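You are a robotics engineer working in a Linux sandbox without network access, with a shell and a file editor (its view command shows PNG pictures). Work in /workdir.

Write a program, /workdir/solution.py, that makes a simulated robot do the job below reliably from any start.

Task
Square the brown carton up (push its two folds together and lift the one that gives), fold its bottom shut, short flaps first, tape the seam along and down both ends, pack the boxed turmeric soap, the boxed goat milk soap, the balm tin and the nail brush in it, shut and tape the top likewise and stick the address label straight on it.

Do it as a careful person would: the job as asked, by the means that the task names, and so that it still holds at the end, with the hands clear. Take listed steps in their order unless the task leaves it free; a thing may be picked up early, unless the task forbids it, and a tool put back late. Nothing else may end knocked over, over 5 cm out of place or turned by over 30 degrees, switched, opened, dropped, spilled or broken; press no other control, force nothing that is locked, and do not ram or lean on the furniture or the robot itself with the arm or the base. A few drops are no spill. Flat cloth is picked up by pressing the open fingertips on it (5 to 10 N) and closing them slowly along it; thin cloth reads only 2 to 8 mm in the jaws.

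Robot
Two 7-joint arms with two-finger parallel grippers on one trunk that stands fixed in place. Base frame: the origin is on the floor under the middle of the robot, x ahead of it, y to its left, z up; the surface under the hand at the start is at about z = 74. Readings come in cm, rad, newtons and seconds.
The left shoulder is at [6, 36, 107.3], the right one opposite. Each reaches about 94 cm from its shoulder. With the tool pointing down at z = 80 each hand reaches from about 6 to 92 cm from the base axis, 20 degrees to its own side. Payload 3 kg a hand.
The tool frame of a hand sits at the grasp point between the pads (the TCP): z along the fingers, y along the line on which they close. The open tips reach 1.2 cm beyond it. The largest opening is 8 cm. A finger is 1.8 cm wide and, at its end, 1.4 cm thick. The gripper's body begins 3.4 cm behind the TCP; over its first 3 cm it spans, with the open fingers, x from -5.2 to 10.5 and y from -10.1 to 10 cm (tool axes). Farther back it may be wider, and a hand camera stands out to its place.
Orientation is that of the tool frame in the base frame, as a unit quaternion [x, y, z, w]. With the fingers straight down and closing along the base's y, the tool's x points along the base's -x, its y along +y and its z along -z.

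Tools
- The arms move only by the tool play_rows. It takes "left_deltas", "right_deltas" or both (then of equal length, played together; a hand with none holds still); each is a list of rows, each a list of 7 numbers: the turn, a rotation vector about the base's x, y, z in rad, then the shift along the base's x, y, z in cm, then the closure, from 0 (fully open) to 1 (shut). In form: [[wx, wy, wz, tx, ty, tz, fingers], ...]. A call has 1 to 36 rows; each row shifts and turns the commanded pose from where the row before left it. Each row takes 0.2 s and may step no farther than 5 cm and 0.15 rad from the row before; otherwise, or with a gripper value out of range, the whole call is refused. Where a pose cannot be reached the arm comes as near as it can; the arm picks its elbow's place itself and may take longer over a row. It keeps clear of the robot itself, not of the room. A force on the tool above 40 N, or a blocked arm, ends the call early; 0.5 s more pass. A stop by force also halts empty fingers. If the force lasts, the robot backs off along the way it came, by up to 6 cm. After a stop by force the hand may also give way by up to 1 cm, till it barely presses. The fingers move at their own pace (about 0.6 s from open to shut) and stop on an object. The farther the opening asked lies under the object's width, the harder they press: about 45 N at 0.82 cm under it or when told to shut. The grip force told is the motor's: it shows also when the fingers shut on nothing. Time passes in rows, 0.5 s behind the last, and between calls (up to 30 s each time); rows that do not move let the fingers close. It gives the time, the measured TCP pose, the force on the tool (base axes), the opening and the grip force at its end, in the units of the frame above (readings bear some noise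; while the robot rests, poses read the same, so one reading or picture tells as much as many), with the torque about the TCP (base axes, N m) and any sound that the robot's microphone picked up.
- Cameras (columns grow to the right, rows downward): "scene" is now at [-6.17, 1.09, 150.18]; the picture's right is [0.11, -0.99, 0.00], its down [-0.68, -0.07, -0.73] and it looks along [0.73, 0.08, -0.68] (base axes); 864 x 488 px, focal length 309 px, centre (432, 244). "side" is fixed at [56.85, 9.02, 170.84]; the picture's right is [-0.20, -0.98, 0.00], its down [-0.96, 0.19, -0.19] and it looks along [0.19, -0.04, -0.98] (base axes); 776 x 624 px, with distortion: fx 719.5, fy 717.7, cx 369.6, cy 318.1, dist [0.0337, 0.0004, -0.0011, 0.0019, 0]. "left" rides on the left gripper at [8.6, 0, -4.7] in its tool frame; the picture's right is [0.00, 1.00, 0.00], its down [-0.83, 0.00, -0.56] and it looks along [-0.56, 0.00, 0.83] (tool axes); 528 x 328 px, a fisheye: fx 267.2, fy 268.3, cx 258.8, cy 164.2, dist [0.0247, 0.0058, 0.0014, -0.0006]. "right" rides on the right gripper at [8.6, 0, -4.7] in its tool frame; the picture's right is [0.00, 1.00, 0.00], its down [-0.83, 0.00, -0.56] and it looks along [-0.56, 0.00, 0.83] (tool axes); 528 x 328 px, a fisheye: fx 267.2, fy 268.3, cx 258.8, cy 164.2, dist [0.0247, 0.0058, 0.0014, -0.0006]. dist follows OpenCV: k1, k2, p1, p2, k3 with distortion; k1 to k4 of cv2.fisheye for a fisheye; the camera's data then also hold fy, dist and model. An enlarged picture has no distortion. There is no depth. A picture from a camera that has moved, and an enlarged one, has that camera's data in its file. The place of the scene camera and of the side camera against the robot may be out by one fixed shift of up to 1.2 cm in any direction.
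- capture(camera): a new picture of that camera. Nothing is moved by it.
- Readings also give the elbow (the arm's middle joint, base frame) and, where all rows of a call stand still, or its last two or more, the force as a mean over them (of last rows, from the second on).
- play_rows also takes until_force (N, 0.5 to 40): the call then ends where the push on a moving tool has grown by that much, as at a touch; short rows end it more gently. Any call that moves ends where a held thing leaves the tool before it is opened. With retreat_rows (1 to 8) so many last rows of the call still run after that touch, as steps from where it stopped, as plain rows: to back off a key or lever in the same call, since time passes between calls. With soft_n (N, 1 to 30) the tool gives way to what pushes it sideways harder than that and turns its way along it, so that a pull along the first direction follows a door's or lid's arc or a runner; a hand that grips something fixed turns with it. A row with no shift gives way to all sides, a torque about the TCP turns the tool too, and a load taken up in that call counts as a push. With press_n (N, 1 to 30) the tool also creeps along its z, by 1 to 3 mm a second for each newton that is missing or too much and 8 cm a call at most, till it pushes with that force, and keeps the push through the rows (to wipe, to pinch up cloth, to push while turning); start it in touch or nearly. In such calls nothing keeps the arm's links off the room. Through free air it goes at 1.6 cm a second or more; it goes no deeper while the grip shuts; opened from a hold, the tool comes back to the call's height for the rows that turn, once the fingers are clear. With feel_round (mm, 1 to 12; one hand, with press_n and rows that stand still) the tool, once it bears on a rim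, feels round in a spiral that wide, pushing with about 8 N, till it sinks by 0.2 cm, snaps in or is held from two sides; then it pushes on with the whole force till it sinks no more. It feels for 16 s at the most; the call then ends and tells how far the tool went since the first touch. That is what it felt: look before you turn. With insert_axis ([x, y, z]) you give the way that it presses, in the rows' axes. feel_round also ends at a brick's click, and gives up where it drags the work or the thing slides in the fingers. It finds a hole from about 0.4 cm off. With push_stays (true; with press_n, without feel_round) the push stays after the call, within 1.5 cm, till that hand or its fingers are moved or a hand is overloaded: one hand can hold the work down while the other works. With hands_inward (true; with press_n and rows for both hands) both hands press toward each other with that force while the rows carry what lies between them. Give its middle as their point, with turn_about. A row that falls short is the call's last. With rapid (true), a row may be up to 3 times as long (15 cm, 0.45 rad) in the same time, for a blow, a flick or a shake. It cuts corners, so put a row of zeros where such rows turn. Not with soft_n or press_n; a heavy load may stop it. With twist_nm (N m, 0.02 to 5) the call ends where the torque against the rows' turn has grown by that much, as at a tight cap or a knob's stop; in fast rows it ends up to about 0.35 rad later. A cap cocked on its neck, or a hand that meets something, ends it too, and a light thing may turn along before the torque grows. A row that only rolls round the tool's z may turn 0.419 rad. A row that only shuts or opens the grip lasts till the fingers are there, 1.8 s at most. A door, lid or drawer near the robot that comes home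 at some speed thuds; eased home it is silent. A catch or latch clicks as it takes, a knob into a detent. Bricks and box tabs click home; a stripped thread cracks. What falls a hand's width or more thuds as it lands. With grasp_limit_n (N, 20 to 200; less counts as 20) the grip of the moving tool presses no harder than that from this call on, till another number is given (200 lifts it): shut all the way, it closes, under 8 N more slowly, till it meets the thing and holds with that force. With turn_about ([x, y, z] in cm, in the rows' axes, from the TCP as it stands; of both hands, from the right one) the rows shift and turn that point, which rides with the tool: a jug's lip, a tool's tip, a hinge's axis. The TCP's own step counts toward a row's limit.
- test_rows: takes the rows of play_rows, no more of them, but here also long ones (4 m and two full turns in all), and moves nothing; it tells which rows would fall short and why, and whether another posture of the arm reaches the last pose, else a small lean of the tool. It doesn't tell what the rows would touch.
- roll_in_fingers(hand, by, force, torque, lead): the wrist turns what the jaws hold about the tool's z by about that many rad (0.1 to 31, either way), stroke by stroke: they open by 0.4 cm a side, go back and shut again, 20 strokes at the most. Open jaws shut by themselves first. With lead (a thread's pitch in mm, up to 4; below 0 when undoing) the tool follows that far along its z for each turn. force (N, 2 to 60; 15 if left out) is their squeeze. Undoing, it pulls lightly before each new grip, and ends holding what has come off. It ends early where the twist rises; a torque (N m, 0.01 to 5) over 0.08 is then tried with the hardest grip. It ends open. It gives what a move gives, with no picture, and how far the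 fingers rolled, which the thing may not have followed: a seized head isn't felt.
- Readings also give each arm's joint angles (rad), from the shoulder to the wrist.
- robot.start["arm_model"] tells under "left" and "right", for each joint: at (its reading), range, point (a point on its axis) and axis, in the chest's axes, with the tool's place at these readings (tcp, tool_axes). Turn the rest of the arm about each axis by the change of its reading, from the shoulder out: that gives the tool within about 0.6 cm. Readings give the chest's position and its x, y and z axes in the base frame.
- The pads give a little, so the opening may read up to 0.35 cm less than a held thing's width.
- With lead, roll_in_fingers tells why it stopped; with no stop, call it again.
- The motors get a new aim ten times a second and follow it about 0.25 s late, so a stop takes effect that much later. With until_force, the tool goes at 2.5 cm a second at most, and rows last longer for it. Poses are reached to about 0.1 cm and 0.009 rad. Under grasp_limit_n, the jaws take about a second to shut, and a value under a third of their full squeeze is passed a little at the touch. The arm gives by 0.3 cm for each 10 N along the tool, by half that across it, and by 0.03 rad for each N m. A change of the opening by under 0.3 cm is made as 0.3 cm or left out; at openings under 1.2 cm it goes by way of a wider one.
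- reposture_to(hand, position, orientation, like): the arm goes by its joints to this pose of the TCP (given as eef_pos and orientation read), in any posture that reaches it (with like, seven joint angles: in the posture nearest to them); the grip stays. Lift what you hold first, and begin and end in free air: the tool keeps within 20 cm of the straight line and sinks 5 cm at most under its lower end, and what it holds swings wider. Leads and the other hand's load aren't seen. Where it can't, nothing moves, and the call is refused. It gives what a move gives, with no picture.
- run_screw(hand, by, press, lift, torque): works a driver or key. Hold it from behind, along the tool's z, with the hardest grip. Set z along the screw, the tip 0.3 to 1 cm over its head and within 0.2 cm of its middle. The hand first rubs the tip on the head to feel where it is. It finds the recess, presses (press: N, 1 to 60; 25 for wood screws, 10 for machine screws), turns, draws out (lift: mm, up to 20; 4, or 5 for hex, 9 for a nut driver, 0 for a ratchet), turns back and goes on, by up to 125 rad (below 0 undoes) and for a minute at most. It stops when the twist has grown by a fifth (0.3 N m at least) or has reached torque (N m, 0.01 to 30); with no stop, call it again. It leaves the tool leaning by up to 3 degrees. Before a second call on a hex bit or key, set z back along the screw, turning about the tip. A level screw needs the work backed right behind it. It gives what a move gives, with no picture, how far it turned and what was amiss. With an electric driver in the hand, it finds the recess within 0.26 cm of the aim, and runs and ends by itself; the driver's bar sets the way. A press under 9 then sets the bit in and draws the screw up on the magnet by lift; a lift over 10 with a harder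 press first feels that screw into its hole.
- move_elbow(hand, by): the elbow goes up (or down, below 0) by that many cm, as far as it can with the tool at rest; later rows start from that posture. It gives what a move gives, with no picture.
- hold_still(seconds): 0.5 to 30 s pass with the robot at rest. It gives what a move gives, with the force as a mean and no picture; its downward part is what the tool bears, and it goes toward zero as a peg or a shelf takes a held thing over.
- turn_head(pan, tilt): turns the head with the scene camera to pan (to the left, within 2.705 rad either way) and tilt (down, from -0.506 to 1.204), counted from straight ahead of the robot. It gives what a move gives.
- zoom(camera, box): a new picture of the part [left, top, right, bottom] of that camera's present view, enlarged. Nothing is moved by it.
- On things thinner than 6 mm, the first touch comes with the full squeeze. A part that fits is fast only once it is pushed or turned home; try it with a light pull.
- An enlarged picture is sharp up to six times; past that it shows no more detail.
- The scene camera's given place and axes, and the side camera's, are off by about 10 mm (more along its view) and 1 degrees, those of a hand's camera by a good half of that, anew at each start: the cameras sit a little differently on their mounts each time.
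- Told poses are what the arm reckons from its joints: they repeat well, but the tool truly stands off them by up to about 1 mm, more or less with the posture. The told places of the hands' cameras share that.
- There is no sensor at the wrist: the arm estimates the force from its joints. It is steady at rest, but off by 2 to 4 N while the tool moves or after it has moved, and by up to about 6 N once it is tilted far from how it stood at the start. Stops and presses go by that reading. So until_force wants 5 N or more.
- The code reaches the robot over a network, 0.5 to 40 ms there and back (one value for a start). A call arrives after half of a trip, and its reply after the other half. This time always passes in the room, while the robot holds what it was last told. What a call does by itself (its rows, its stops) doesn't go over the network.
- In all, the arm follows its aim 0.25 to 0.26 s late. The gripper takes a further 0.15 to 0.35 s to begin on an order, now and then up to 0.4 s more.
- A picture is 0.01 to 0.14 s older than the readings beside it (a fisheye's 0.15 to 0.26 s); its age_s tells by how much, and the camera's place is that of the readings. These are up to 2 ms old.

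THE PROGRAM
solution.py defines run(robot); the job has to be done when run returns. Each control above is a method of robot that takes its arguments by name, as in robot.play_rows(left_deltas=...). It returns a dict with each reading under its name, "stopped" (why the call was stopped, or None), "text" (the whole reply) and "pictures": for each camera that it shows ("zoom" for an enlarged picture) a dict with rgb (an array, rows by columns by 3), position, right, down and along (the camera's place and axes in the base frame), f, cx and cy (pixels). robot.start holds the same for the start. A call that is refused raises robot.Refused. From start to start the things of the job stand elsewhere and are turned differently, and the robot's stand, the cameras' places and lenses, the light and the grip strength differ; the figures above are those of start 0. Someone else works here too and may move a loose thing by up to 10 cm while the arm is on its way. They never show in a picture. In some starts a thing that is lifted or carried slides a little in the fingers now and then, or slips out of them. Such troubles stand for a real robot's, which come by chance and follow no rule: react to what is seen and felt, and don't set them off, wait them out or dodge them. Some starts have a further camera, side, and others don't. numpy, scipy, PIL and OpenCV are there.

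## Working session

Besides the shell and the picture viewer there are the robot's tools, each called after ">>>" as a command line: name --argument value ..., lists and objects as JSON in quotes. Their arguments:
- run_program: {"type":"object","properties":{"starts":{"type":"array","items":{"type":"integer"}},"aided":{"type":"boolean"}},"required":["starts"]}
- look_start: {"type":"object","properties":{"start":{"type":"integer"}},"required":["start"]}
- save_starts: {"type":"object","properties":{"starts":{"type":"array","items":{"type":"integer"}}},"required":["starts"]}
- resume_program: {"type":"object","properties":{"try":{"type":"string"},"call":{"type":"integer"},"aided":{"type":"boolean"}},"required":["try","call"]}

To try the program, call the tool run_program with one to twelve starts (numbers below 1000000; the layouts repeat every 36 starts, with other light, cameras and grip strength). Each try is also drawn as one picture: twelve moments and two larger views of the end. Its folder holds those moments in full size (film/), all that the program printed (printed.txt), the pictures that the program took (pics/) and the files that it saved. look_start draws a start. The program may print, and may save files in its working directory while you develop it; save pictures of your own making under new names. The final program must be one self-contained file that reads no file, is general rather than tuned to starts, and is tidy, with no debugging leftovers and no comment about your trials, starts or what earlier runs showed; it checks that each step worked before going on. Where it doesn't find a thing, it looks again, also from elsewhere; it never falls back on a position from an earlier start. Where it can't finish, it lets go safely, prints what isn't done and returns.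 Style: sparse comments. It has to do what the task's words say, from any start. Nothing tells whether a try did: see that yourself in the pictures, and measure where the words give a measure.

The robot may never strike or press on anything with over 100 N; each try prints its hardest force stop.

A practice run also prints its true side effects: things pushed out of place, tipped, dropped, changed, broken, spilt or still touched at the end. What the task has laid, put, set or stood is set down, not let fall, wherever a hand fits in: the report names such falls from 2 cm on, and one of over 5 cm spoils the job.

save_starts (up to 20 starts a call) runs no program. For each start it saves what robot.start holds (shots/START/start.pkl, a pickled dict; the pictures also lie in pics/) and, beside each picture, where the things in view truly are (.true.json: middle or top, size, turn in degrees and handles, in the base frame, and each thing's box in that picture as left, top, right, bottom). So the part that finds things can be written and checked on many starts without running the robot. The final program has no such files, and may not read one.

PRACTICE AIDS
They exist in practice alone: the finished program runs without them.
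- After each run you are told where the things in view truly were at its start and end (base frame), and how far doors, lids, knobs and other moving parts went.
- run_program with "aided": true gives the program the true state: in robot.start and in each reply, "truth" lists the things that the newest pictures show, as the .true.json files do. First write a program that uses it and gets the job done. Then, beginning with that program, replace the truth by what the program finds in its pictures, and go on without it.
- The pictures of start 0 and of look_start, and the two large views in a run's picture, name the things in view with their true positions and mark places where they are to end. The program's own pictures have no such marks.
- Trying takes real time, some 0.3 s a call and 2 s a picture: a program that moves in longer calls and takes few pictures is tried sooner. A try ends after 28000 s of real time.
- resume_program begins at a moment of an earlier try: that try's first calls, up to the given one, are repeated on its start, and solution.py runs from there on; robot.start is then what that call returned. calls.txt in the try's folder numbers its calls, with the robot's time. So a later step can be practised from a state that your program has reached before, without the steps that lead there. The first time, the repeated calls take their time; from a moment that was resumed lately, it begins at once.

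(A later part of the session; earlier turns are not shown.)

>>> run_program --starts '[69,56,52,121,122,123,124,125,126,127,128,129]' --aided true

```text
start 69: the program ran to its end; ended at 938 s after 585 calls; force stops 0; side effects: none; picture: runs/085_start69/film.png
truly, at the start (base frame, cm): brown carton middle [74.0, 2.0, 74.2], turned -102.0 degrees; boxed turmeric soap middle [60.4, 21.7, 75.8], turned -85.0 degrees; brown carton inside top [69.9, 2.9, 81.9], turned -102.0 degrees; boxed goat milk soap middle [60.0, 33.7, 75.8], turned -80.0 degrees; balm tin middle [70.4, 21.6, 75.8], turned -88.0 degrees; nail brush middle [70.4, 33.6, 75.9], turned -94.0 degrees; address label middle [84.7, 24.9, 81.5], turned -101.0 degrees; brown carton back bottom flap middle [62.5, -10.8, 75.1], turned to 0.0 degrees (shut 90.0, open 0.0); brown carton right bottom flap middle [62.1, -14.3, 74.4], turned to -0.0 degrees (shut 90.0, open 0.0); brown carton back wall middle [70.9, -12.6, 75.1], turned to 178.0 degrees (shut 90.0, open 0.0); goods mat middle [65.4, 27.9, 74.2], turned -88.0 degrees; brown carton back top flap middle [79.4, -14.4, 75.1], turned to 0.0 degrees (shut 90.0, open 0.0); red tape gun middle [73.4, -33.7, 77.4], turned 5.0 degrees; brown carton front bottom flap middle [65.6, 3.8, 74.2], turned to 0.0 degrees (shut 90.0, open 0.0); tape mat middle [74.0, -33.2, 74.2], turned -95.0 degrees; brown carton left bottom flap middle [66.7, 7.2, 74.8], turned to 0.0 degrees (shut 90.0, open 0.0)
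truly, at the end (base frame, cm): brown carton middle [67.5, 1.4, 79.0], turned -17.0 degrees; boxed turmeric soap middle [64.7, -8.9, 75.7], turned 73.0 degrees; brown carton inside top [65.3, -5.9, 74.8], turned -17.0 degrees; boxed goat milk soap middle [64.5, -9.3, 78.3], turned -107.0 degrees; balm tin middle [66.6, -1.7, 75.7], turned -44.0 degrees; nail brush middle [64.6, -8.5, 81.0], turned 74.0 degrees; address label middle [66.2, -2.3, 84.0], turned -106.0 degrees; brown carton back top flap middle [64.5, -9.7, 83.8], turned to 90.4 degrees (shut 90.0, open 0.0); brown carton front top flap middle [66.4, -2.2, 83.8], turned to 90.5 degrees (shut 90.0, open 0.0); brown carton right top flap middle [72.5, -8.1, 83.2], turned to 93.4 degrees (shut 90.0, open 0.0); brown carton left top flap middle [58.4, -3.8, 83.1], turned to 94.2 degrees (shut 90.0, open 0.0); brown carton back wall middle [63.4, -13.4, 79.0], turned to 91.0 degrees (shut 90.0, open 0.0); brown carton right wall middle [76.2, -9.2, 79.0], turned to 89.0 degrees (shut 90.0, open 0.0); brown carton left wall middle [54.7, -2.8, 79.0], turned to 89.0 degrees (shut 90.0, open 0.0); brown carton back bottom flap middle [64.5, -9.7, 74.2], turned to 90.1 degrees (shut 90.0, open 0.0); brown carton front bottom flap middle [66.4, -2.2, 74.2], turned to 90.1 degrees (shut 90.0, open 0.0)
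truly, parts that move: brown carton back bottom flap turns from 90 (shut) to 0 (open) degrees: 0 at the start, -1.9 to 90.5 on the way, 90.1 at the end; brown carton right bottom flap turns from 90 (shut) to 0 (open) degrees: -0 at the start, -0.2 to 158.5 on the way, 90.3 at the end; brown carton back wall turns from 90 (shut) to 0 (open) degrees: 178 at the start, 45 to 178 on the way, 91 at the end; brown carton back top flap turns from 90 (shut) to 0 (open) degrees: 0 at the start, -96.5 to 90.5 on the way, 90.4 at the end; brown carton front bottom flap turns from 90 (shut) to 0 (open) degrees: 0 at the start, 0 to 90.6 on the way, 90.1 at the end; brown carton left bottom flap turns from 90 (shut) to 0 (open) degrees: 0 at the start, 0 to 160.8 on the way, 91.4 at the end; brown carton left wall turns from 90 (shut) to 0 (open) degrees: 2 at the start, 2 to 135 on the way, 89 at the end; brown carton right wall turns from 90 (shut) to 0 (open) degrees: 2 at the start, 2 to 89.3 on the way, 89 at the end
[585] The carton is packed, taped and labelled.

start 56: the program ran to its end; ended at 520 s after 338 calls; force stops 5, the hardest at 43 N; side effects: none; picture: runs/085_start56/film.png
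truly, at the start (base frame, cm): brown carton middle [73.0, 0.6, 74.2], turned -89.0 degrees; boxed turmeric soap middle [62.5, 25.1, 75.8], turned -96.0 degrees; brown carton inside top [68.8, 0.5, 81.8], turned -89.0 degrees; boxed goat milk soap middle [64.2, 37.0, 75.8], turned -91.0 degrees; balm tin middle [72.3, 23.2, 75.8], turned -98.0 degrees; nail brush middle [74.4, 35.0, 75.9], turned -104.0 degrees; address label middle [89.0, 25.1, 81.5], turned -108.0 degrees; brown carton back bottom flap middle [64.6, -14.5, 75.1], turned to 0.0 degrees (shut 90.0, open 0.0); brown carton front bottom flap middle [64.3, 0.5, 74.2], turned to 0.0 degrees (shut 90.0, open 0.0); brown carton left bottom flap middle [64.7, 4.0, 74.8], turned to 0.0 degrees (shut 90.0, open 0.0); goods mat middle [68.5, 30.3, 74.2], turned -98.0 degrees; brown carton right bottom flap middle [65.0, -18.0, 74.4], turned to -0.0 degrees (shut 90.0, open 0.0); brown carton back wall middle [73.2, -14.4, 75.1], turned to 178.0 degrees (shut 90.0, open 0.0); brown carton left wall middle [72.9, 4.1, 74.8], turned to 2.0 degrees (shut 90.0, open 0.0); brown carton back top flap middle [81.8, -14.3, 75.1], turned to 0.0 degrees (shut 90.0, open 0.0); brown carton front top flap middle [81.6, 0.7, 74.2], turned to 0.0 degrees (shut 90.0, open 0.0)
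truly, at the end (base frame, cm): brown carton middle [68.6, 3.1, 86.4], turned 165.0 degrees; boxed turmeric soap middle [62.5, 25.1, 75.8], turned -96.0 degrees; brown carton inside top [66.6, -4.3, 90.6], turned 165.0 degrees; boxed goat milk soap middle [64.2, 37.0, 75.8], turned -91.0 degrees; balm tin middle [72.3, 23.2, 75.8], turned -98.0 degrees; nail brush middle [74.4, 35.0, 75.9], turned -104.0 degrees; address label middle [89.0, 25.1, 81.5], turned -108.0 degrees; brown carton left bottom flap middle [73.6, -6.2, 90.6], turned to 92.8 degrees (shut 90.0, open 0.0); brown carton right bottom flap middle [59.4, -2.4, 90.6], turned to 92.7 degrees (shut 90.0, open 0.0); brown carton left wall middle [77.3, -7.3, 86.4], turned to 89.4 degrees (shut 90.0, open 0.0); brown carton right wall middle [55.7, -1.4, 86.4], turned to 89.4 degrees (shut 90.0, open 0.0); brown carton front bottom flap middle [67.6, -0.6, 91.2], turned to 90.5 degrees (shut 90.0, open 0.0); brown carton back bottom flap middle [65.4, -8.0, 91.2], turned to 90.5 degrees (shut 90.0, open 0.0); brown carton back wall middle [64.4, -11.7, 86.4], turned to 90.6 degrees (shut 90.0, open 0.0); brown carton left top flap middle [77.3, -7.3, 78.2], turned to 0.0 degrees (shut 90.0, open 0.0); brown carton right top flap middle [55.7, -1.4, 78.2], turned to -0.0 degrees (shut 90.0, open 0.0)
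truly, parts that move: brown carton back bottom flap turns from 90 (shut) to 0 (open) degrees: 0 at the start, -1.9 to 90.5 on the way, 90.5 at the end; brown carton front bottom flap turns from 90 (shut) to 0 (open) degrees: 0 at the start, 0 to 90.5 on the way, 90.5 at the end; brown carton left bottom flap turns from 90 (shut) to 0 (open) degrees: 0 at the start, 0 to 157.6 on the way, 92.8 at the end; brown carton right bottom flap turns from 90 (shut) to 0 (open) degrees: -0 at the start, -0 to 157.9 on the way, 92.7 at the end; brown carton back wall turns from 90 (shut) to 0 (open) degrees: 178 at the start, 45.1 to 178 on the way, 90.6 at the end; brown carton left wall turns from 90 (shut) to 0 (open) degrees: 2 at the start, 2 to 134.9 on the way, 89.4 at the end; brown carton back top flap turns from 90 (shut) to 0 (open) degrees: 0 at the start, -1.1 to 1.5 on the way, -0.7 at the end; brown carton front top flap turns from 90 (shut) to 0 (open) degrees: 0 at the start, -0.2 to 1.9 on the way, 1.7 at the end
[338] Stopped: a hand met something in its way. Not done: spread the top flaps; pack the goods; fold the top's short flaps; fold the top's long flaps; tape the top; stick the label on; check the label.

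start 52: the program ran to its end; ended at 950 s after 572 calls; force stops 0; side effects: none; picture: runs/085_start52/film.png
truly, at the start (base frame, cm): brown carton middle [71.1, 1.3, 74.2], turned -78.0 degrees; boxed turmeric soap middle [61.0, 23.5, 75.8], turned -89.0 degrees; brown carton inside top [67.0, 0.5, 81.8], turned -78.0 degrees; boxed goat milk soap middle [61.3, 35.5, 75.8], turned -84.0 degrees; balm tin middle [71.0, 22.7, 75.8], turned -91.0 degrees; nail brush middle [71.7, 34.7, 75.9], turned -97.0 degrees; address label middle [87.3, 24.5, 81.5], turned -100.0 degrees; brown carton back bottom flap middle [65.7, -15.1, 75.1], turned to 0.0 degrees (shut 90.0, open 0.0); brown carton back wall middle [74.2, -13.3, 75.1], turned to 178.0 degrees (shut 90.0, open 0.0); brown carton back top flap middle [82.6, -11.6, 75.1], turned to 0.0 degrees (shut 90.0, open 0.0); brown carton front bottom flap middle [62.7, -0.4, 74.2], turned to 0.0 degrees (shut 90.0, open 0.0); brown carton left bottom flap middle [62.4, 3.1, 74.8], turned to 0.0 degrees (shut 90.0, open 0.0); brown carton left wall middle [70.4, 4.8, 74.8], turned to 2.0 degrees (shut 90.0, open 0.0); brown carton front top flap middle [79.6, 3.1, 74.2], turned to 0.0 degrees (shut 90.0, open 0.0); red tape gun middle [73.6, -40.1, 77.4], turned 21.0 degrees; brown carton left top flap middle [78.5, 6.5, 74.8], turned to 0.0 degrees (shut 90.0, open 0.0)
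truly, at the end (base frame, cm): brown carton middle [67.4, 2.2, 79.0], turned -17.0 degrees; boxed turmeric soap middle [64.3, -7.8, 75.7], turned 73.0 degrees; brown carton inside top [65.1, -5.2, 74.8], turned -17.0 degrees; boxed goat milk soap middle [64.0, -8.5, 78.2], turned -107.0 degrees; balm tin middle [66.5, -0.9, 75.7], turned -18.0 degrees; nail brush middle [64.4, -7.0, 81.0], turned 72.0 degrees; address label middle [66.0, -1.4, 84.0], turned -106.0 degrees; brown carton back top flap middle [64.0, -8.9, 83.8], turned to 90.5 degrees (shut 90.0, open 0.0); brown carton front top flap middle [66.3, -1.5, 83.8], turned to 90.6 degrees (shut 90.0, open 0.0); brown carton right top flap middle [72.2, -7.4, 83.1], turned to 94.3 degrees (shut 90.0, open 0.0); brown carton left top flap middle [58.1, -3.0, 83.1], turned to 94.5 degrees (shut 90.0, open 0.0); brown carton back wall middle [62.8, -12.5, 79.0], turned to 90.1 degrees (shut 90.0, open 0.0); brown carton right wall middle [75.8, -8.5, 79.0], turned to 89.9 degrees (shut 90.0, open 0.0); brown carton left wall middle [54.5, -1.8, 79.0], turned to 89.9 degrees (shut 90.0, open 0.0); brown carton back bottom flap middle [64.0, -8.9, 74.2], turned to 90.0 degrees (shut 90.0, open 0.0); brown carton front bottom flap middle [66.3, -1.5, 74.2], turned to 90.0 degrees (shut 90.0, open 0.0)
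truly, parts that move: brown carton back bottom flap turns from 90 (shut) to 0 (open) degrees: 0 at the start, -1.9 to 90.5 on the way, 90 at the end; brown carton back wall turns from 90 (shut) to 0 (open) degrees: 178 at the start, 45.3 to 178 on the way, 90.1 at the end; brown carton back top flap turns from 90 (shut) to 0 (open) degrees: 0 at the start, -96.1 to 90.6 on the way, 90.5 at the end; brown carton front bottom flap turns from 90 (shut) to 0 (open) degrees: 0 at the start, -0.1 to 90.5 on the way, 90 at the end; brown carton left bottom flap turns from 90 (shut) to 0 (open) degrees: 0 at the start, 0 to 161.2 on the way, 91.6 at the end; brown carton left wall turns from 90 (shut) to 0 (open) degrees: 2 at the start, 2 to 134.7 on the way, 89.9 at the end; brown carton front top flap turns from 90 (shut) to 0 (open) degrees: 0 at the start, -96.2 to 90.6 on the way, 90.6 at the end; brown carton left top flap turns from 90 (shut) to 0 (open) degrees: 0 at the start, -16.8 to 160.7 on the way, 94.5 at the end
[572] The carton is packed, taped and labelled.

start 121: the program ran to its end; ended at 947 s after 582 calls; force stops 0; side effects: none; picture: runs/085_start121/film.png
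truly, at the start (base frame, cm): brown carton middle [69.5, -0.1, 74.2], turned -71.0 degrees; boxed turmeric soap middle [59.7, 21.8, 75.8], turned -87.0 degrees; brown carton inside top [65.5, -1.5, 81.8], turned -71.0 degrees; boxed goat milk soap middle [59.6, 33.8, 75.8], turned -82.0 degrees; balm tin middle [69.7, 21.4, 75.8], turned -89.0 degrees; nail brush middle [70.0, 33.4, 75.9], turned -95.0 degrees; address label middle [88.0, 23.2, 81.5], turned -71.0 degrees; brown carton back bottom flap middle [66.2, -17.1, 75.1], turned to 0.0 degrees (shut 90.0, open 0.0); brown carton front bottom flap middle [61.4, -2.9, 74.2], turned to 0.0 degrees (shut 90.0, open 0.0); brown carton left bottom flap middle [60.6, 0.5, 74.8], turned to 0.0 degrees (shut 90.0, open 0.0); goods mat middle [64.9, 27.8, 74.2], turned -89.0 degrees; brown carton back wall middle [74.4, -14.3, 75.1], turned to 178.0 degrees (shut 90.0, open 0.0); brown carton left wall middle [68.4, 3.2, 74.8], turned to 2.0 degrees (shut 90.0, open 0.0)
truly, at the end (base frame, cm): brown carton middle [68.2, 2.2, 79.0], turned -18.0 degrees; boxed turmeric soap middle [65.1, -8.5, 75.7], turned 72.0 degrees; brown carton inside top [65.9, -5.1, 74.8], turned -18.0 degrees; boxed goat milk soap middle [65.0, -8.5, 78.2], turned -108.0 degrees; balm tin middle [67.5, -1.0, 75.7], turned -62.0 degrees; nail brush middle [65.6, -6.9, 81.0], turned 72.0 degrees; address label middle [66.6, -1.5, 84.0], turned -107.0 degrees; brown carton back top flap middle [64.9, -8.8, 83.8], turned to 90.4 degrees (shut 90.0, open 0.0); brown carton front top flap middle [67.1, -1.4, 83.8], turned to 90.5 degrees (shut 90.0, open 0.0); brown carton left top flap middle [59.0, -2.9, 83.2], turned to 93.3 degrees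 (shut 90.0, open 0.0); brown carton right top flap middle [73.0, -7.4, 83.2], turned to 93.1 degrees (shut 90.0, open 0.0); brown carton back wall middle [63.7, -12.5, 79.0], turned to 90.5 degrees (shut 90.0, open 0.0); brown carton left wall middle [55.3, -1.7, 79.0], turned to 89.5 degrees (shut 90.0, open 0.0); brown carton right wall middle [76.6, -8.5, 79.0], turned to 89.5 degrees (shut 90.0, open 0.0); brown carton back bottom flap middle [64.9, -8.8, 74.2], turned to 90.0 degrees (shut 90.0, open 0.0); brown carton front bottom flap middle [67.1, -1.4, 74.2], turned to 90.0 degrees (shut 90.0, open 0.0)
truly, parts that move: brown carton back bottom flap turns from 90 (shut) to 0 (open) degrees: 0 at the start, -1.9 to 90.5 on the way, 90 at the end; brown carton front bottom flap turns from 90 (shut) to 0 (open) degrees: 0 at the start, 0 to 90.5 on the way, 90 at the end; brown carton left bottom flap turns from 90 (shut) to 0 (open) degrees: 0 at the start, 0 to 159.1 on the way, 90.3 at the end; brown carton back wall turns from 90 (shut) to 0 (open) degrees: 178 at the start, 45 to 178 on the way, 90.5 at the end; brown carton left wall turns from 90 (shut) to 0 (open) degrees: 2 at the start, 2 to 135 on the way, 89.5 at the end; brown carton left top flap turns from 90 (shut) to 0 (open) degrees: 0 at the start, -15.4 to 155.6 on the way, 93.3 at the end; brown carton back top flap turns from 90 (shut) to 0 (open) degrees: 0 at the start, -95.4 to 90.5 on the way, 90.4 at the end; brown carton right bottom flap turns from 90 (shut) to 0 (open) degrees: -0 at the start, -0.4 to 157 on the way, 89.9 at the end
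[582] The carton is packed, taped and labelled.

start 122: the program ran to its end; ended at 932 s after 579 calls; force stops 0; side effects: none; picture: runs/085_start122/film.png
truly, at the start (base frame, cm): brown carton middle [67.8, 3.6, 74.2], turned -92.0 degrees; boxed turmeric soap middle [62.0, 23.9, 75.8], turned -90.0 degrees; brown carton inside top [63.6, 3.8, 81.8], turned -92.0 degrees; boxed goat milk soap middle [62.5, 35.9, 75.8], turned -85.0 degrees; balm tin middle [71.9, 22.9, 75.8], turned -93.0 degrees; nail brush middle [72.9, 34.9, 75.9], turned -99.0 degrees; address label middle [85.3, 23.3, 81.5], turned -112.0 degrees; brown carton back bottom flap middle [58.7, -11.1, 75.1], turned to 0.0 degrees (shut 90.0, open 0.0); goods mat middle [67.4, 29.6, 74.2], turned -93.0 degrees; brown carton front bottom flap middle [59.2, 3.9, 74.2], turned to 0.0 degrees (shut 90.0, open 0.0); brown carton left bottom flap middle [59.7, 7.4, 74.8], turned to 0.0 degrees (shut 90.0, open 0.0); brown carton back wall middle [67.3, -11.4, 75.1], turned to 178.0 degrees (shut 90.0, open 0.0); brown carton left wall middle [67.9, 7.1, 74.8], turned to 2.0 degrees (shut 90.0, open 0.0); brown carton back top flap middle [76.0, -11.6, 75.1], turned to 0.0 degrees (shut 90.0, open 0.0); brown carton front top flap middle [76.4, 3.3, 74.2], turned to 0.0 degrees (shut 90.0, open 0.0); brown carton left top flap middle [76.2, 6.9, 74.8], turned to 0.0 degrees (shut 90.0, open 0.0)
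truly, at the end (base frame, cm): brown carton middle [67.8, 2.6, 79.0], turned -18.0 degrees; boxed turmeric soap middle [64.7, -8.2, 75.6], turned 72.0 degrees; brown carton inside top [65.4, -4.7, 74.8], turned -18.0 degrees; boxed goat milk soap middle [64.6, -8.1, 78.2], turned -108.0 degrees; balm tin middle [67.1, -1.2, 75.7], turned -20.0 degrees; nail brush middle [65.3, -7.1, 81.0], turned 72.0 degrees; address label middle [66.4, -1.1, 84.0], turned -107.0 degrees; brown carton back top flap middle [64.4, -8.5, 83.8], turned to 90.3 degrees (shut 90.0, open 0.0); brown carton front top flap middle [66.6, -1.1, 83.8], turned to 90.4 degrees (shut 90.0, open 0.0); brown carton left top flap middle [58.5, -2.5, 83.3], turned to 91.4 degrees (shut 90.0, open 0.0); brown carton right top flap middle [72.5, -7.1, 83.2], turned to 93.2 degrees (shut 90.0, open 0.0); brown carton back wall middle [63.3, -12.1, 79.0], turned to 90.8 degrees (shut 90.0, open 0.0); brown carton left wall middle [54.9, -1.4, 79.0], turned to 89.2 degrees (shut 90.0, open 0.0); brown carton right wall middle [76.2, -8.2, 79.0], turned to 89.2 degrees (shut 90.0, open 0.0); brown carton back bottom flap middle [64.4, -8.5, 74.2], turned to 90.0 degrees (shut 90.0, open 0.0); brown carton front bottom flap middle [66.6, -1.1, 74.2], turned to 90.0 degrees (shut 90.0, open 0.0)
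truly, parts that move: brown carton back bottom flap turns from 90 (shut) to 0 (open) degrees: 0 at the start, -1.9 to 90.3 on the way, 90 at the end; brown carton front bottom flap turns from 90 (shut) to 0 (open) degrees: 0 at the start, 0 to 90.4 on the way, 90 at the end; brown carton left bottom flap turns from 90 (shut) to 0 (open) degrees: 0 at the start, 0 to 158.4 on the way, 89.9 at the end; brown carton back wall turns from 90 (shut) to 0 (open) degrees: 178 at the start, 45 to 178 on the way, 90.8 at the end; brown carton left wall turns from 90 (shut) to 0 (open) degrees: 2 at the start, 2 to 135 on the way, 89.2 at the end; brown carton back top flap turns from 90 (shut) to 0 (open) degrees: 0 at the start, -94.9 to 90.4 on the way, 90.3 at the end; brown carton front top flap turns from 90 (shut) to 0 (open) degrees: 0 at the start, -96.3 to 90.5 on the way, 90.4 at the end; brown carton left top flap turns from 90 (shut) to 0 (open) degrees: 0 at the start, -16.6 to 150.6 on the way, 91.4 at the end
[579] The carton is packed, taped and labelled.

start 123: the program ran to its end; ended at 923 s after 569 calls; force stops 0; side effects: none; picture: runs/085_start123/film.png
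truly, at the start (base frame, cm): brown carton middle [70.9, 2.3, 74.2], turned -94.0 degrees; boxed turmeric soap middle [63.8, 21.7, 75.8], turned -88.0 degrees; brown carton inside top [66.7, 2.6, 81.8], turned -94.0 degrees; boxed goat milk soap middle [63.9, 33.7, 75.8], turned -83.0 degrees; balm tin middle [73.8, 21.1, 75.8], turned -90.0 degrees; nail brush middle [74.3, 33.1, 75.9], turned -96.0 degrees; address label middle [88.0, 26.1, 81.5], turned -118.0 degrees; brown carton back bottom flap middle [61.2, -12.0, 75.1], turned to 0.0 degrees (shut 90.0, open 0.0); brown carton right bottom flap middle [61.4, -15.5, 74.4], turned to -0.0 degrees (shut 90.0, open 0.0); brown carton back wall middle [69.8, -12.6, 75.1], turned to 178.0 degrees (shut 90.0, open 0.0); brown carton front bottom flap middle [62.3, 3.0, 74.2], turned to 0.0 degrees (shut 90.0, open 0.0); brown carton back top flap middle [78.5, -13.2, 75.1], turned to 0.0 degrees (shut 90.0, open 0.0); brown carton left bottom flap middle [63.0, 6.4, 74.8], turned to 0.0 degrees (shut 90.0, open 0.0); brown carton left wall middle [71.2, 5.8, 74.8], turned to 2.0 degrees (shut 90.0, open 0.0); goods mat middle [69.1, 27.7, 74.2], turned -90.0 degrees; brown carton front top flap middle [79.6, 1.7, 74.2], turned to 0.0 degrees (shut 90.0, open 0.0)
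truly, at the end (base frame, cm): brown carton middle [67.3, 2.1, 79.0], turned -18.0 degrees; boxed turmeric soap middle [64.0, -8.2, 75.7], turned 72.0 degrees; brown carton inside top [64.9, -5.2, 74.8], turned -18.0 degrees; boxed goat milk soap middle [63.9, -8.5, 78.2], turned -108.0 degrees; balm tin middle [66.4, -1.0, 75.7], turned -48.0 degrees; nail brush middle [64.2, -7.2, 81.0], turned -108.0 degrees; address label middle [65.9, -1.6, 84.0], turned -107.0 degrees; brown carton back top flap middle [63.8, -8.9, 83.8], turned to 90.4 degrees (shut 90.0, open 0.0); brown carton front top flap middle [66.1, -1.5, 83.8], turned to 90.4 degrees (shut 90.0, open 0.0); brown carton left top flap middle [58.0, -2.9, 83.3], turned to 91.3 degrees (shut 90.0, open 0.0); brown carton right top flap middle [72.0, -7.5, 83.2], turned to 92.5 degrees (shut 90.0, open 0.0); brown carton back wall middle [62.7, -12.5, 79.0], turned to 90.7 degrees (shut 90.0, open 0.0); brown carton right wall middle [75.6, -8.7, 79.0], turned to 89.3 degrees (shut 90.0, open 0.0); brown carton left wall middle [54.3, -1.7, 79.0], turned to 89.3 degrees (shut 90.0, open 0.0); brown carton back bottom flap middle [63.8, -8.9, 74.2], turned to 90.0 degrees (shut 90.0, open 0.0); brown carton front bottom flap middle [66.1, -1.5, 74.2], turned to 90.0 degrees (shut 90.0, open 0.0)
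truly, parts that move: brown carton back bottom flap turns from 90 (shut) to 0 (open) degrees: 0 at the start, -1.9 to 90.5 on the way, 90 at the end; brown carton right bottom flap turns from 90 (shut) to 0 (open) degrees: -0 at the start, -0.4 to 155.7 on the way, 89.7 at the end; brown carton back wall turns from 90 (shut) to 0 (open) degrees: 178 at the start, 45 to 178 on the way, 90.7 at the end; brown carton front bottom flap turns from 90 (shut) to 0 (open) degrees: 0 at the start, 0 to 90.5 on the way, 90 at the end; brown carton back top flap turns from 90 (shut) to 0 (open) degrees: 0 at the start, -95 to 90.5 on the way, 90.4 at the end; brown carton left bottom flap turns from 90 (shut) to 0 (open) degrees: 0 at the start, 0 to 159.1 on the way, 90.3 at the end; brown carton left wall turns from 90 (shut) to 0 (open) degrees: 2 at the start, 2 to 135 on the way, 89.3 at the end; brown carton front top flap turns from 90 (shut) to 0 (open) degrees: 0 at the start, -98.2 to 90.4 on the way, 90.4 at the end
[569] The carton is packed, taped and labelled.

start 124: the program ran to its end; ended at 947 s after 580 calls; force stops 0; side effects: none; picture: runs/085_start124/film.png
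truly, at the start (base frame, cm): brown carton middle [71.1, 1.3, 74.2], turned -78.0 degrees; boxed turmeric soap middle [61.0, 23.5, 75.8], turned -89.0 degrees; brown carton inside top [67.0, 0.5, 81.8], turned -78.0 degrees; boxed goat milk soap middle [61.3, 35.5, 75.8], turned -84.0 degrees; balm tin middle [71.0, 22.7, 75.8], turned -91.0 degrees; nail brush middle [71.7, 34.7, 75.9], turned -97.0 degrees; address label middle [87.3, 24.5, 81.5], turned -100.0 degrees; brown carton front bottom flap middle [62.7, -0.4, 74.2], turned to 0.0 degrees (shut 90.0, open 0.0); brown carton left bottom flap middle [62.4, 3.1, 74.8], turned to 0.0 degrees (shut 90.0, open 0.0); brown carton back bottom flap middle [65.7, -15.1, 75.1], turned to 0.0 degrees (shut 90.0, open 0.0); brown carton left wall middle [70.4, 4.8, 74.8], turned to 2.0 degrees (shut 90.0, open 0.0); brown carton back wall middle [74.2, -13.3, 75.1], turned to 178.0 degrees (shut 90.0, open 0.0); goods mat middle [66.3, 29.4, 74.2], turned -91.0 degrees; brown carton left top flap middle [78.5, 6.5, 74.8], turned to 0.0 degrees (shut 90.0, open 0.0); brown carton front top flap middle [79.6, 3.1, 74.2], turned to 0.0 degrees (shut 90.0, open 0.0); brown carton back top flap middle [82.6, -11.6, 75.1], turned to 0.0 degrees (shut 90.0, open 0.0)
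truly, at the end (base frame, cm): brown carton middle [67.9, 2.8, 79.0], turned -18.0 degrees; boxed turmeric soap middle [64.9, -8.0, 75.7], turned 72.0 degrees; brown carton inside top [65.6, -4.5, 74.8], turned -18.0 degrees; boxed goat milk soap middle [64.5, -7.8, 78.2], turned -108.0 degrees; balm tin middle [66.9, -0.5, 75.7], turned -19.0 degrees; nail brush middle [65.0, -6.6, 81.0], turned 72.0 degrees; address label middle [66.2, -0.9, 84.0], turned -108.0 degrees; brown carton back top flap middle [64.5, -8.3, 83.8], turned to 90.4 degrees (shut 90.0, open 0.0); brown carton front top flap middle [66.7, -0.9, 83.8], turned to 90.4 degrees (shut 90.0, open 0.0); brown carton left top flap middle [58.6, -2.3, 83.3], turned to 92.2 degrees (shut 90.0, open 0.0); brown carton right top flap middle [72.6, -6.9, 83.2], turned to 93.2 degrees (shut 90.0, open 0.0); brown carton back wall middle [63.3, -11.9, 79.0], turned to 90.7 degrees (shut 90.0, open 0.0); brown carton left wall middle [55.0, -1.1, 79.0], turned to 89.3 degrees (shut 90.0, open 0.0); brown carton right wall middle [76.3, -8.0, 79.0], turned to 89.3 degrees (shut 90.0, open 0.0); brown carton back bottom flap middle [64.5, -8.3, 74.2], turned to 90.0 degrees (shut 90.0, open 0.0); brown carton front bottom flap middle [66.7, -0.9, 74.2], turned to 90.0 degrees (shut 90.0, open 0.0)
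truly, parts that move: brown carton front bottom flap turns from 90 (shut) to 0 (open) degrees: 0 at the start, 0 to 90.5 on the way, 90 at the end; brown carton left bottom flap turns from 90 (shut) to 0 (open) degrees: 0 at the start, 0 to 158 on the way, 89.9 at the end; brown carton back bottom flap turns from 90 (shut) to 0 (open) degrees: 0 at the start, -2 to 90.5 on the way, 90 at the end; brown carton left wall turns from 90 (shut) to 0 (open) degrees: 2 at the start, 2 to 134.9 on the way, 89.3 at the end; brown carton back wall turns from 90 (shut) to 0 (open) degrees: 178 at the start, 45.1 to 178 on the way, 90.7 at the end; brown carton left top flap turns from 90 (shut) to 0 (open) degrees: 0 at the start, -16 to 156.4 on the way, 92.2 at the end; brown carton front top flap turns from 90 (shut) to 0 (open) degrees: 0 at the start, -98 to 90.5 on the way, 90.4 at the end; brown carton back top flap turns from 90 (shut) to 0 (open) degrees: 0 at the start, -97.5 to 90.5 on the way, 90.4 at the end
[580] The carton is packed, taped and labelled.

start 125: the program ran to its end; ended at 998 s after 602 calls; force stops 0; side effects: none; picture: runs/085_start125/film.png
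truly, at the start (base frame, cm): brown carton middle [67.8, -0.1, 74.2], turned -89.0 degrees; boxed turmeric soap middle [63.2, 24.2, 75.8], turned -92.0 degrees; brown carton inside top [63.6, -0.2, 81.9], turned -89.0 degrees; boxed goat milk soap middle [64.2, 36.2, 75.8], turned -87.0 degrees; balm tin middle [73.2, 22.9, 75.8], turned -95.0 degrees; nail brush middle [74.5, 34.9, 75.9], turned -101.0 degrees; address label middle [86.1, 24.0, 81.5], turned -90.0 degrees; brown carton back bottom flap middle [59.5, -15.3, 75.1], turned to 0.0 degrees (shut 90.0, open 0.0); brown carton front bottom flap middle [59.2, -0.3, 74.2], turned to 0.0 degrees (shut 90.0, open 0.0); goods mat middle [68.9, 29.8, 74.2], turned -95.0 degrees; brown carton left bottom flap middle [59.5, 3.2, 74.9], turned to 0.0 degrees (shut 90.0, open 0.0); brown carton back wall middle [68.2, -15.1, 75.1], turned to 178.0 degrees (shut 90.0, open 0.0); brown carton left wall middle [67.7, 3.4, 74.8], turned to 2.0 degrees (shut 90.0, open 0.0); brown carton back top flap middle [76.8, -14.9, 75.1], turned to 0.0 degrees (shut 90.0, open 0.0); brown carton front top flap middle [76.5, 0.1, 74.2], turned to 0.1 degrees (shut 90.0, open 0.0); brown carton left top flap middle [76.0, 3.6, 74.8], turned to 0.0 degrees (shut 90.0, open 0.0)
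truly, at the end (base frame, cm): brown carton middle [67.7, 2.4, 79.0], turned -18.0 degrees; boxed turmeric soap middle [64.8, -7.6, 75.6], turned 73.0 degrees; brown carton inside top [65.4, -4.9, 74.8], turned -18.0 degrees; boxed goat milk soap middle [64.2, -8.2, 78.2], turned -108.0 degrees; balm tin middle [66.8, -0.5, 75.6], turned -30.0 degrees; nail brush middle [64.7, -6.8, 81.0], turned -108.0 degrees; address label middle [66.2, -1.4, 84.0], turned -107.0 degrees; brown carton back top flap middle [64.4, -8.6, 83.8], turned to 90.5 degrees (shut 90.0, open 0.0); brown carton front top flap middle [66.6, -1.2, 83.8], turned to 90.6 degrees (shut 90.0, open 0.0); brown carton right top flap middle [72.5, -7.2, 83.2], turned to 93.4 degrees (shut 90.0, open 0.0); brown carton left top flap middle [58.5, -2.7, 83.1], turned to 94.8 degrees (shut 90.0, open 0.0); brown carton back wall middle [63.2, -12.3, 79.0], turned to 90.6 degrees (shut 90.0, open 0.0); brown carton left wall middle [54.8, -1.6, 79.0], turned to 89.4 degrees (shut 90.0, open 0.0); brown carton right wall middle [76.1, -8.3, 79.0], turned to 89.4 degrees (shut 90.0, open 0.0); brown carton back bottom flap middle [64.4, -8.6, 74.2], turned to 90.0 degrees (shut 90.0, open 0.0); brown carton front bottom flap middle [66.6, -1.2, 74.2], turned to 90.0 degrees (shut 90.0, open 0.0)
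truly, parts that move: brown carton back bottom flap turns from 90 (shut) to 0 (open) degrees: 0 at the start, -1.9 to 90.4 on the way, 90 at the end; brown carton front bottom flap turns from 90 (shut) to 0 (open) degrees: 0 at the start, 0 to 90.5 on the way, 90 at the end; brown carton left bottom flap turns from 90 (shut) to 0 (open) degrees: 0 at the start, 0 to 156.3 on the way, 89.7 at the end; brown carton back wall turns from 90 (shut) to 0 (open) degrees: 178 at the start, 45 to 178 on the way, 90.6 at the end; brown carton left wall turns from 90 (shut) to 0 (open) degrees: 2 at the start, 2 to 135 on the way, 89.4 at the end; brown carton back top flap turns from 90 (shut) to 0 (open) degrees: 0 at the start, -95.3 to 90.5 on the way, 90.5 at the end; brown carton front top flap turns from 90 (shut) to 0 (open) degrees: 0.1 at the start, -96 to 90.6 on the way, 90.6 at the end; brown carton left top flap turns from 90 (shut) to 0 (open) degrees: 0 at the start, -13.4 to 161 on the way, 94.8 at the end
[602] The carton is packed, taped and labelled.

start 126: the program ran to its end; ended at 926 s after 575 calls; force stops 0; side effects: none; picture: runs/085_start126/film.png
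truly, at the start (base frame, cm): boxed turmeric soap middle [62.6, 23.2, 75.8], turned -90.0 degrees; brown carton inside top [68.4, 2.5, 81.8], turned -110.0 degrees; boxed goat milk soap middle [63.2, 35.2, 75.8], turned -85.0 degrees; balm tin middle [72.6, 22.2, 75.8], turned -93.0 degrees; nail brush middle [73.6, 34.2, 75.9], turned -99.0 degrees; address label middle [86.7, 24.6, 81.5], turned -95.0 degrees; brown carton back wall middle [67.2, -13.0, 75.1], turned to 178.0 degrees (shut 90.0, open 0.0); brown carton back top flap middle [75.3, -16.0, 75.1], turned to 0.0 degrees (shut 90.0, open 0.0); brown carton back bottom flap middle [59.1, -10.1, 75.1], turned to 0.0 degrees (shut 90.0, open 0.0); brown carton right bottom flap middle [58.3, -13.5, 74.4], turned to -0.0 degrees (shut 90.0, open 0.0); brown carton front top flap middle [80.5, -2.0, 74.2], turned to 0.0 degrees (shut 90.0, open 0.0); brown carton left wall middle [73.6, 4.3, 74.8], turned to 2.0 degrees (shut 90.0, open 0.0); red tape gun middle [72.4, -39.6, 77.4], turned 3.0 degrees; brown carton front bottom flap middle [64.3, 4.0, 74.2], turned to 0.0 degrees (shut 90.0, open 0.0); goods mat middle [68.1, 28.9, 74.2], turned -93.0 degrees; brown carton left top flap middle [81.3, 1.5, 74.8], turned to 0.0 degrees (shut 90.0, open 0.0)
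truly, at the end (base frame, cm): brown carton middle [67.6, 2.0, 79.0], turned -18.0 degrees; boxed turmeric soap middle [64.3, -8.2, 75.6], turned -109.0 degrees; brown carton inside top [65.2, -5.3, 74.8], turned -18.0 degrees; boxed goat milk soap middle [64.1, -8.6, 78.2], turned -108.0 degrees; balm tin middle [66.7, -1.0, 75.7], turned -21.0 degrees; nail brush middle [64.5, -7.3, 81.0], turned -110.0 degrees; address label middle [65.9, -1.7, 84.0], turned -107.0 degrees; brown carton back top flap middle [64.0, -9.0, 83.8], turned to 90.4 degrees (shut 90.0, open 0.0); brown carton front top flap middle [66.4, -1.6, 83.8], turned to 90.5 degrees (shut 90.0, open 0.0); brown carton right top flap middle [72.2, -7.6, 83.2], turned to 92.5 degrees (shut 90.0, open 0.0); brown carton left top flap middle [58.2, -3.0, 83.2], turned to 92.5 degrees (shut 90.0, open 0.0); brown carton back wall middle [62.8, -12.6, 79.0], turned to 90.2 degrees (shut 90.0, open 0.0); brown carton right wall middle [75.8, -8.8, 79.0], turned to 89.8 degrees (shut 90.0, open 0.0); brown carton left wall middle [54.6, -1.8, 79.0], turned to 89.8 degrees (shut 90.0, open 0.0); brown carton back bottom flap middle [64.0, -9.0, 74.2], turned to 90.0 degrees (shut 90.0, open 0.0); brown carton front bottom flap middle [66.4, -1.6, 74.2], turned to 90.0 degrees (shut 90.0, open 0.0)
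truly, parts that move: brown carton back wall turns from 90 (shut) to 0 (open) degrees: 178 at the start, 45 to 178 on the way, 90.2 at the end; brown carton back top flap turns from 90 (shut) to 0 (open) degrees: 0 at the start, -95.1 to 90.5 on the way, 90.4 at the end; brown carton back bottom flap turns from 90 (shut) to 0 (open) degrees: 0 at the start, -1.9 to 90.4 on the way, 90 at the end; brown carton right bottom flap turns from 90 (shut) to 0 (open) degrees: -0 at the start, -0.2 to 155 on the way, 89.7 at the end; brown carton front top flap turns from 90 (shut) to 0 (open) degrees: 0 at the start, -95.6 to 90.5 on the way, 90.5 at the end; brown carton left wall turns from 90 (shut) to 0 (open) degrees: 2 at the start, 2 to 135 on the way, 89.8 at the end; brown carton front bottom flap turns from 90 (shut) to 0 (open) degrees: 0 at the start, 0 to 90.4 on the way, 90 at the end; brown carton left top flap turns from 90 (shut) to 0 (open) degrees: 0 at the start, -16.4 to 157.4 on the way, 92.5 at the end
[575] The carton is packed, taped and labelled.

start 127: the program ran to its end; ended at 931 s after 569 calls; force stops 0; side effects: none; picture: runs/085_start127/film.png
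truly, at the start (base frame, cm): brown carton middle [72.6, 1.2, 74.2], turned -105.0 degrees; boxed turmeric soap middle [65.0, 21.9, 75.8], turned -81.0 degrees; brown carton inside top [68.6, 2.3, 81.8], turned -105.0 degrees; boxed goat milk soap middle [63.6, 33.9, 75.8], turned -76.0 degrees; balm tin middle [75.0, 22.6, 75.8], turned -83.0 degrees; nail brush middle [74.0, 34.6, 75.9], turned -89.0 degrees; address label middle [88.2, 23.6, 81.5], turned -73.0 degrees; brown carton back bottom flap middle [60.4, -11.0, 75.1], turned to 0.0 degrees (shut 90.0, open 0.0); brown carton right bottom flap middle [59.8, -14.5, 74.4], turned to -0.0 degrees (shut 90.0, open 0.0); brown carton back wall middle [68.7, -13.3, 75.1], turned to 178.0 degrees (shut 90.0, open 0.0); goods mat middle [69.5, 28.5, 74.2], turned -83.0 degrees; brown carton front bottom flap middle [64.3, 3.5, 74.2], turned to 0.0 degrees (shut 90.0, open 0.0); brown carton back top flap middle [77.0, -15.5, 75.1], turned to 0.0 degrees (shut 90.0, open 0.0); brown carton left bottom flap middle [65.6, 6.7, 74.8], turned to 0.0 degrees (shut 90.0, open 0.0); brown carton left wall middle [73.5, 4.6, 74.8], turned to 2.0 degrees (shut 90.0, open 0.0)
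truly, at the end (base frame, cm): brown carton middle [67.5, 1.9, 79.0], turned -18.0 degrees; boxed turmeric soap middle [64.2, -8.1, 75.7], turned -109.0 degrees; brown carton inside top [65.1, -5.4, 74.8], turned -18.0 degrees; boxed goat milk soap middle [64.2, -8.8, 78.2], turned -108.0 degrees; balm tin middle [66.6, -1.5, 75.7], turned -26.0 degrees; nail brush middle [64.4, -7.8, 81.0], turned 72.0 degrees; address label middle [66.2, -2.0, 84.0], turned -108.0 degrees; brown carton back top flap middle [64.0, -9.1, 83.8], turned to 90.4 degrees (shut 90.0, open 0.0); brown carton front top flap middle [66.3, -1.7, 83.8], turned to 90.6 degrees (shut 90.0, open 0.0); brown carton right top flap middle [72.2, -7.7, 83.2], turned to 93.7 degrees (shut 90.0, open 0.0); brown carton left top flap middle [58.2, -3.1, 83.1], turned to 94.5 degrees (shut 90.0, open 0.0); brown carton back wall middle [62.8, -12.7, 79.0], turned to 90.5 degrees (shut 90.0, open 0.0); brown carton right wall middle [75.8, -8.9, 79.0], turned to 89.5 degrees (shut 90.0, open 0.0); brown carton left wall middle [54.5, -1.9, 79.0], turned to 89.5 degrees (shut 90.0, open 0.0); brown carton back bottom flap middle [64.0, -9.1, 74.2], turned to 90.0 degrees (shut 90.0, open 0.0); brown carton front bottom flap middle [66.3, -1.7, 74.2], turned to 90.0 degrees (shut 90.0, open 0.0)
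truly, parts that move: brown carton back bottom flap turns from 90 (shut) to 0 (open) degrees: 0 at the start, -1.9 to 90.5 on the way, 90 at the end; brown carton right bottom flap turns from 90 (shut) to 0 (open) degrees: -0 at the start, -0.5 to 156.5 on the way, 89.7 at the end; brown carton back wall turns from 90 (shut) to 0 (open) degrees: 178 at the start, 45.1 to 178 on the way, 90.5 at the end; brown carton front bottom flap turns from 90 (shut) to 0 (open) degrees: 0 at the start, 0 to 90.5 on the way, 90 at the end; brown carton back top flap turns from 90 (shut) to 0 (open) degrees: 0 at the start, -98.1 to 90.5 on the way, 90.4 at the end; brown carton left bottom flap turns from 90 (shut) to 0 (open) degrees: 0 at the start, 0 to 158.6 on the way, 90.2 at the end; brown carton left wall turns from 90 (shut) to 0 (open) degrees: 2 at the start, 2 to 134.9 on the way, 89.5 at the end; brown carton left top flap turns from 90 (shut) to 0 (open) degrees: 0 at the start, -15 to 160 on the way, 94.5 at the end
[569] The carton is packed, taped and labelled.

start 128: the program ran to its end; ended at 930 s after 559 calls; force stops 0; side effects: none; picture: runs/085_start128/film.png
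truly, at the start (base frame, cm): brown carton middle [73.0, 0.6, 74.2], turned -89.0 degrees; boxed turmeric soap middle [62.5, 25.1, 75.8], turned -96.0 degrees; brown carton inside top [68.8, 0.5, 81.8], turned -89.0 degrees; boxed goat milk soap middle [64.2, 37.0, 75.8], turned -91.0 degrees; balm tin middle [72.3, 23.2, 75.8], turned -98.0 degrees; nail brush middle [74.4, 35.0, 75.9], turned -104.0 degrees; address label middle [89.0, 25.1, 81.5], turned -108.0 degrees; brown carton back bottom flap middle [64.6, -14.5, 75.1], turned to 0.0 degrees (shut 90.0, open 0.0); brown carton front bottom flap middle [64.3, 0.5, 74.2], turned to 0.0 degrees (shut 90.0, open 0.0); brown carton left bottom flap middle [64.7, 4.0, 74.8], turned to 0.0 degrees (shut 90.0, open 0.0); brown carton back wall middle [73.2, -14.4, 75.1], turned to 178.0 degrees (shut 90.0, open 0.0); brown carton left wall middle [72.9, 4.1, 74.8], turned to 2.0 degrees (shut 90.0, open 0.0); goods mat middle [68.5, 30.3, 74.2], turned -98.0 degrees; brown carton back top flap middle [81.8, -14.3, 75.1], turned to 0.0 degrees (shut 90.0, open 0.0); brown carton left top flap middle [81.2, 4.2, 74.8], turned to 0.0 degrees (shut 90.0, open 0.0); brown carton front top flap middle [81.6, 0.7, 74.2], turned to 0.0 degrees (shut 90.0, open 0.0)
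truly, at the end (base frame, cm): brown carton middle [67.5, 2.2, 79.0], turned -17.0 degrees; boxed turmeric soap middle [64.4, -7.8, 75.7], turned -107.0 degrees; brown carton inside top [65.2, -5.1, 74.8], turned -17.0 degrees; boxed goat milk soap middle [64.1, -8.4, 78.3], turned -107.0 degrees; balm tin middle [66.6, -0.7, 75.7], turned -25.0 degrees; nail brush middle [64.6, -6.7, 81.0], turned 74.0 degrees; address label middle [66.1, -1.4, 84.0], turned -107.0 degrees; brown carton front top flap middle [66.4, -1.4, 83.8], turned to 90.5 degrees (shut 90.0, open 0.0); brown carton back top flap middle [64.2, -8.8, 83.8], turned to 90.4 degrees (shut 90.0, open 0.0); brown carton right top flap middle [72.3, -7.3, 83.2], turned to 93.2 degrees (shut 90.0, open 0.0); brown carton left top flap middle [58.3, -2.9, 83.1], turned to 94.3 degrees (shut 90.0, open 0.0); brown carton back wall middle [63.1, -12.5, 79.0], turned to 90.6 degrees (shut 90.0, open 0.0); brown carton right wall middle [76.0, -8.4, 79.0], turned to 89.4 degrees (shut 90.0, open 0.0); brown carton left wall middle [54.6, -1.9, 79.0], turned to 89.4 degrees (shut 90.0, open 0.0); brown carton front bottom flap middle [66.4, -1.4, 74.2], turned to 90.1 degrees (shut 90.0, open 0.0); brown carton back bottom flap middle [64.2, -8.8, 74.2], turned to 90.1 degrees (shut 90.0, open 0.0)
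truly, parts that move: brown carton back bottom flap turns from 90 (shut) to 0 (open) degrees: 0 at the start, -1.9 to 90.5 on the way, 90.1 at the end; brown carton front bottom flap turns from 90 (shut) to 0 (open) degrees: 0 at the start, 0 to 90.6 on the way, 90.1 at the end; brown carton left bottom flap turns from 90 (shut) to 0 (open) degrees: 0 at the start, 0 to 157.7 on the way, 89.8 at the end; brown carton back wall turns from 90 (shut) to 0 (open) degrees: 178 at the start, 45 to 178 on the way, 90.6 at the end; brown carton left wall turns from 90 (shut) to 0 (open) degrees: 2 at the start, 2 to 135 on the way, 89.4 at the end; brown carton back top flap turns from 90 (shut) to 0 (open) degrees: 0 at the start, -96.4 to 90.5 on the way, 90.4 at the end; brown carton left top flap turns from 90 (shut) to 0 (open) degrees: 0 at the start, -17.8 to 160.2 on the way, 94.3 at the end; brown carton front top flap turns from 90 (shut) to 0 (open) degrees: 0 at the start, -98.2 to 90.6 on the way, 90.5 at the end
[559] The carton is packed, taped and labelled.

start 129: the program ran to its end; ended at 932 s after 573 calls; force stops 0; side effects: none; picture: runs/085_start129/film.png
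truly, at the start (base frame, cm): brown carton middle [69.4, 2.1, 74.2], turned -90.0 degrees; boxed turmeric soap middle [63.3, 23.3, 75.8], turned -83.0 degrees; brown carton inside top [65.2, 2.1, 81.8], turned -90.0 degrees; boxed goat milk soap middle [62.2, 35.2, 75.8], turned -78.0 degrees; balm tin middle [73.3, 23.6, 75.8], turned -85.0 degrees; nail brush middle [72.6, 35.6, 75.9], turned -91.0 degrees; address label middle [87.8, 23.0, 81.5], turned -95.0 degrees; brown carton back bottom flap middle [60.7, -12.8, 75.1], turned to 0.0 degrees (shut 90.0, open 0.0); brown carton front bottom flap middle [60.8, 2.2, 74.2], turned to 0.0 degrees (shut 90.0, open 0.0); brown carton right bottom flap middle [61.1, -16.3, 74.4], turned to -0.0 degrees (shut 90.0, open 0.0); brown carton left bottom flap middle [61.2, 5.7, 74.8], turned to 0.0 degrees (shut 90.0, open 0.0); brown carton back wall middle [69.3, -12.9, 75.1], turned to 178.0 degrees (shut 90.0, open 0.0); brown carton left wall middle [69.4, 5.6, 74.8], turned to 2.0 degrees (shut 90.0, open 0.0); brown carton back top flap middle [78.0, -12.9, 75.1], turned to 0.0 degrees (shut 90.0, open 0.0); goods mat middle [67.9, 29.7, 74.2], turned -85.0 degrees; brown carton front top flap middle [78.0, 2.1, 74.2], turned to 0.0 degrees (shut 90.0, open 0.0)
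truly, at the end (base frame, cm): brown carton middle [67.5, 2.6, 79.0], turned -18.0 degrees; boxed turmeric soap middle [64.4, -7.3, 75.6], turned 72.0 degrees; brown carton inside top [65.2, -4.7, 74.8], turned -18.0 degrees; boxed goat milk soap middle [64.1, -8.0, 78.2], turned -108.0 degrees; balm tin middle [66.6, -0.5, 75.6], turned -27.0 degrees; nail brush middle [64.6, -6.2, 81.0], turned 72.0 degrees; address label middle [66.0, -1.1, 84.0], turned -106.0 degrees; brown carton back top flap middle [64.1, -8.4, 83.8], turned to 90.4 degrees (shut 90.0, open 0.0); brown carton front top flap middle [66.3, -1.0, 83.8], turned to 90.5 degrees (shut 90.0, open 0.0); brown carton right top flap middle [72.2, -7.0, 83.3], turned to 92.2 degrees (shut 90.0, open 0.0); brown carton left top flap middle [58.2, -2.5, 83.2], turned to 92.9 degrees (shut 90.0, open 0.0); brown carton back wall middle [62.9, -12.1, 79.0], turned to 90.4 degrees (shut 90.0, open 0.0); brown carton right wall middle [75.9, -8.1, 79.0], turned to 89.6 degrees (shut 90.0, open 0.0); brown carton left wall middle [54.5, -1.3, 79.0], turned to 89.6 degrees (shut 90.0, open 0.0); brown carton back bottom flap middle [64.1, -8.4, 74.2], turned to 90.0 degrees (shut 90.0, open 0.0); brown carton front bottom flap middle [66.3, -1.0, 74.2], turned to 90.0 degrees (shut 90.0, open 0.0)
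truly, parts that move: brown carton back bottom flap turns from 90 (shut) to 0 (open) degrees: 0 at the start, -1.9 to 90.4 on the way, 90 at the end; brown carton front bottom flap turns from 90 (shut) to 0 (open) degrees: 0 at the start, 0 to 90.5 on the way, 90 at the end; brown carton right bottom flap turns from 90 (shut) to 0 (open) degrees: -0 at the start, -0.3 to 155.9 on the way, 90 at the end; brown carton left bottom flap turns from 90 (shut) to 0 (open) degrees: 0 at the start, 0 to 159.6 on the way, 90.6 at the end; brown carton back wall turns from 90 (shut) to 0 (open) degrees: 178 at the start, 45 to 178 on the way, 90.4 at the end; brown carton left wall turns from 90 (shut) to 0 (open) degrees: 2 at the start, 2 to 135 on the way, 89.6 at the end; brown carton back top flap turns from 90 (shut) to 0 (open) degrees: 0 at the start, -95.3 to 90.5 on the way, 90.4 at the end; brown carton front top flap turns from 90 (shut) to 0 (open) degrees: 0 at the start, -95.8 to 90.5 on the way, 90.5 at the end
[573] The carton is packed, taped and labelled.
```

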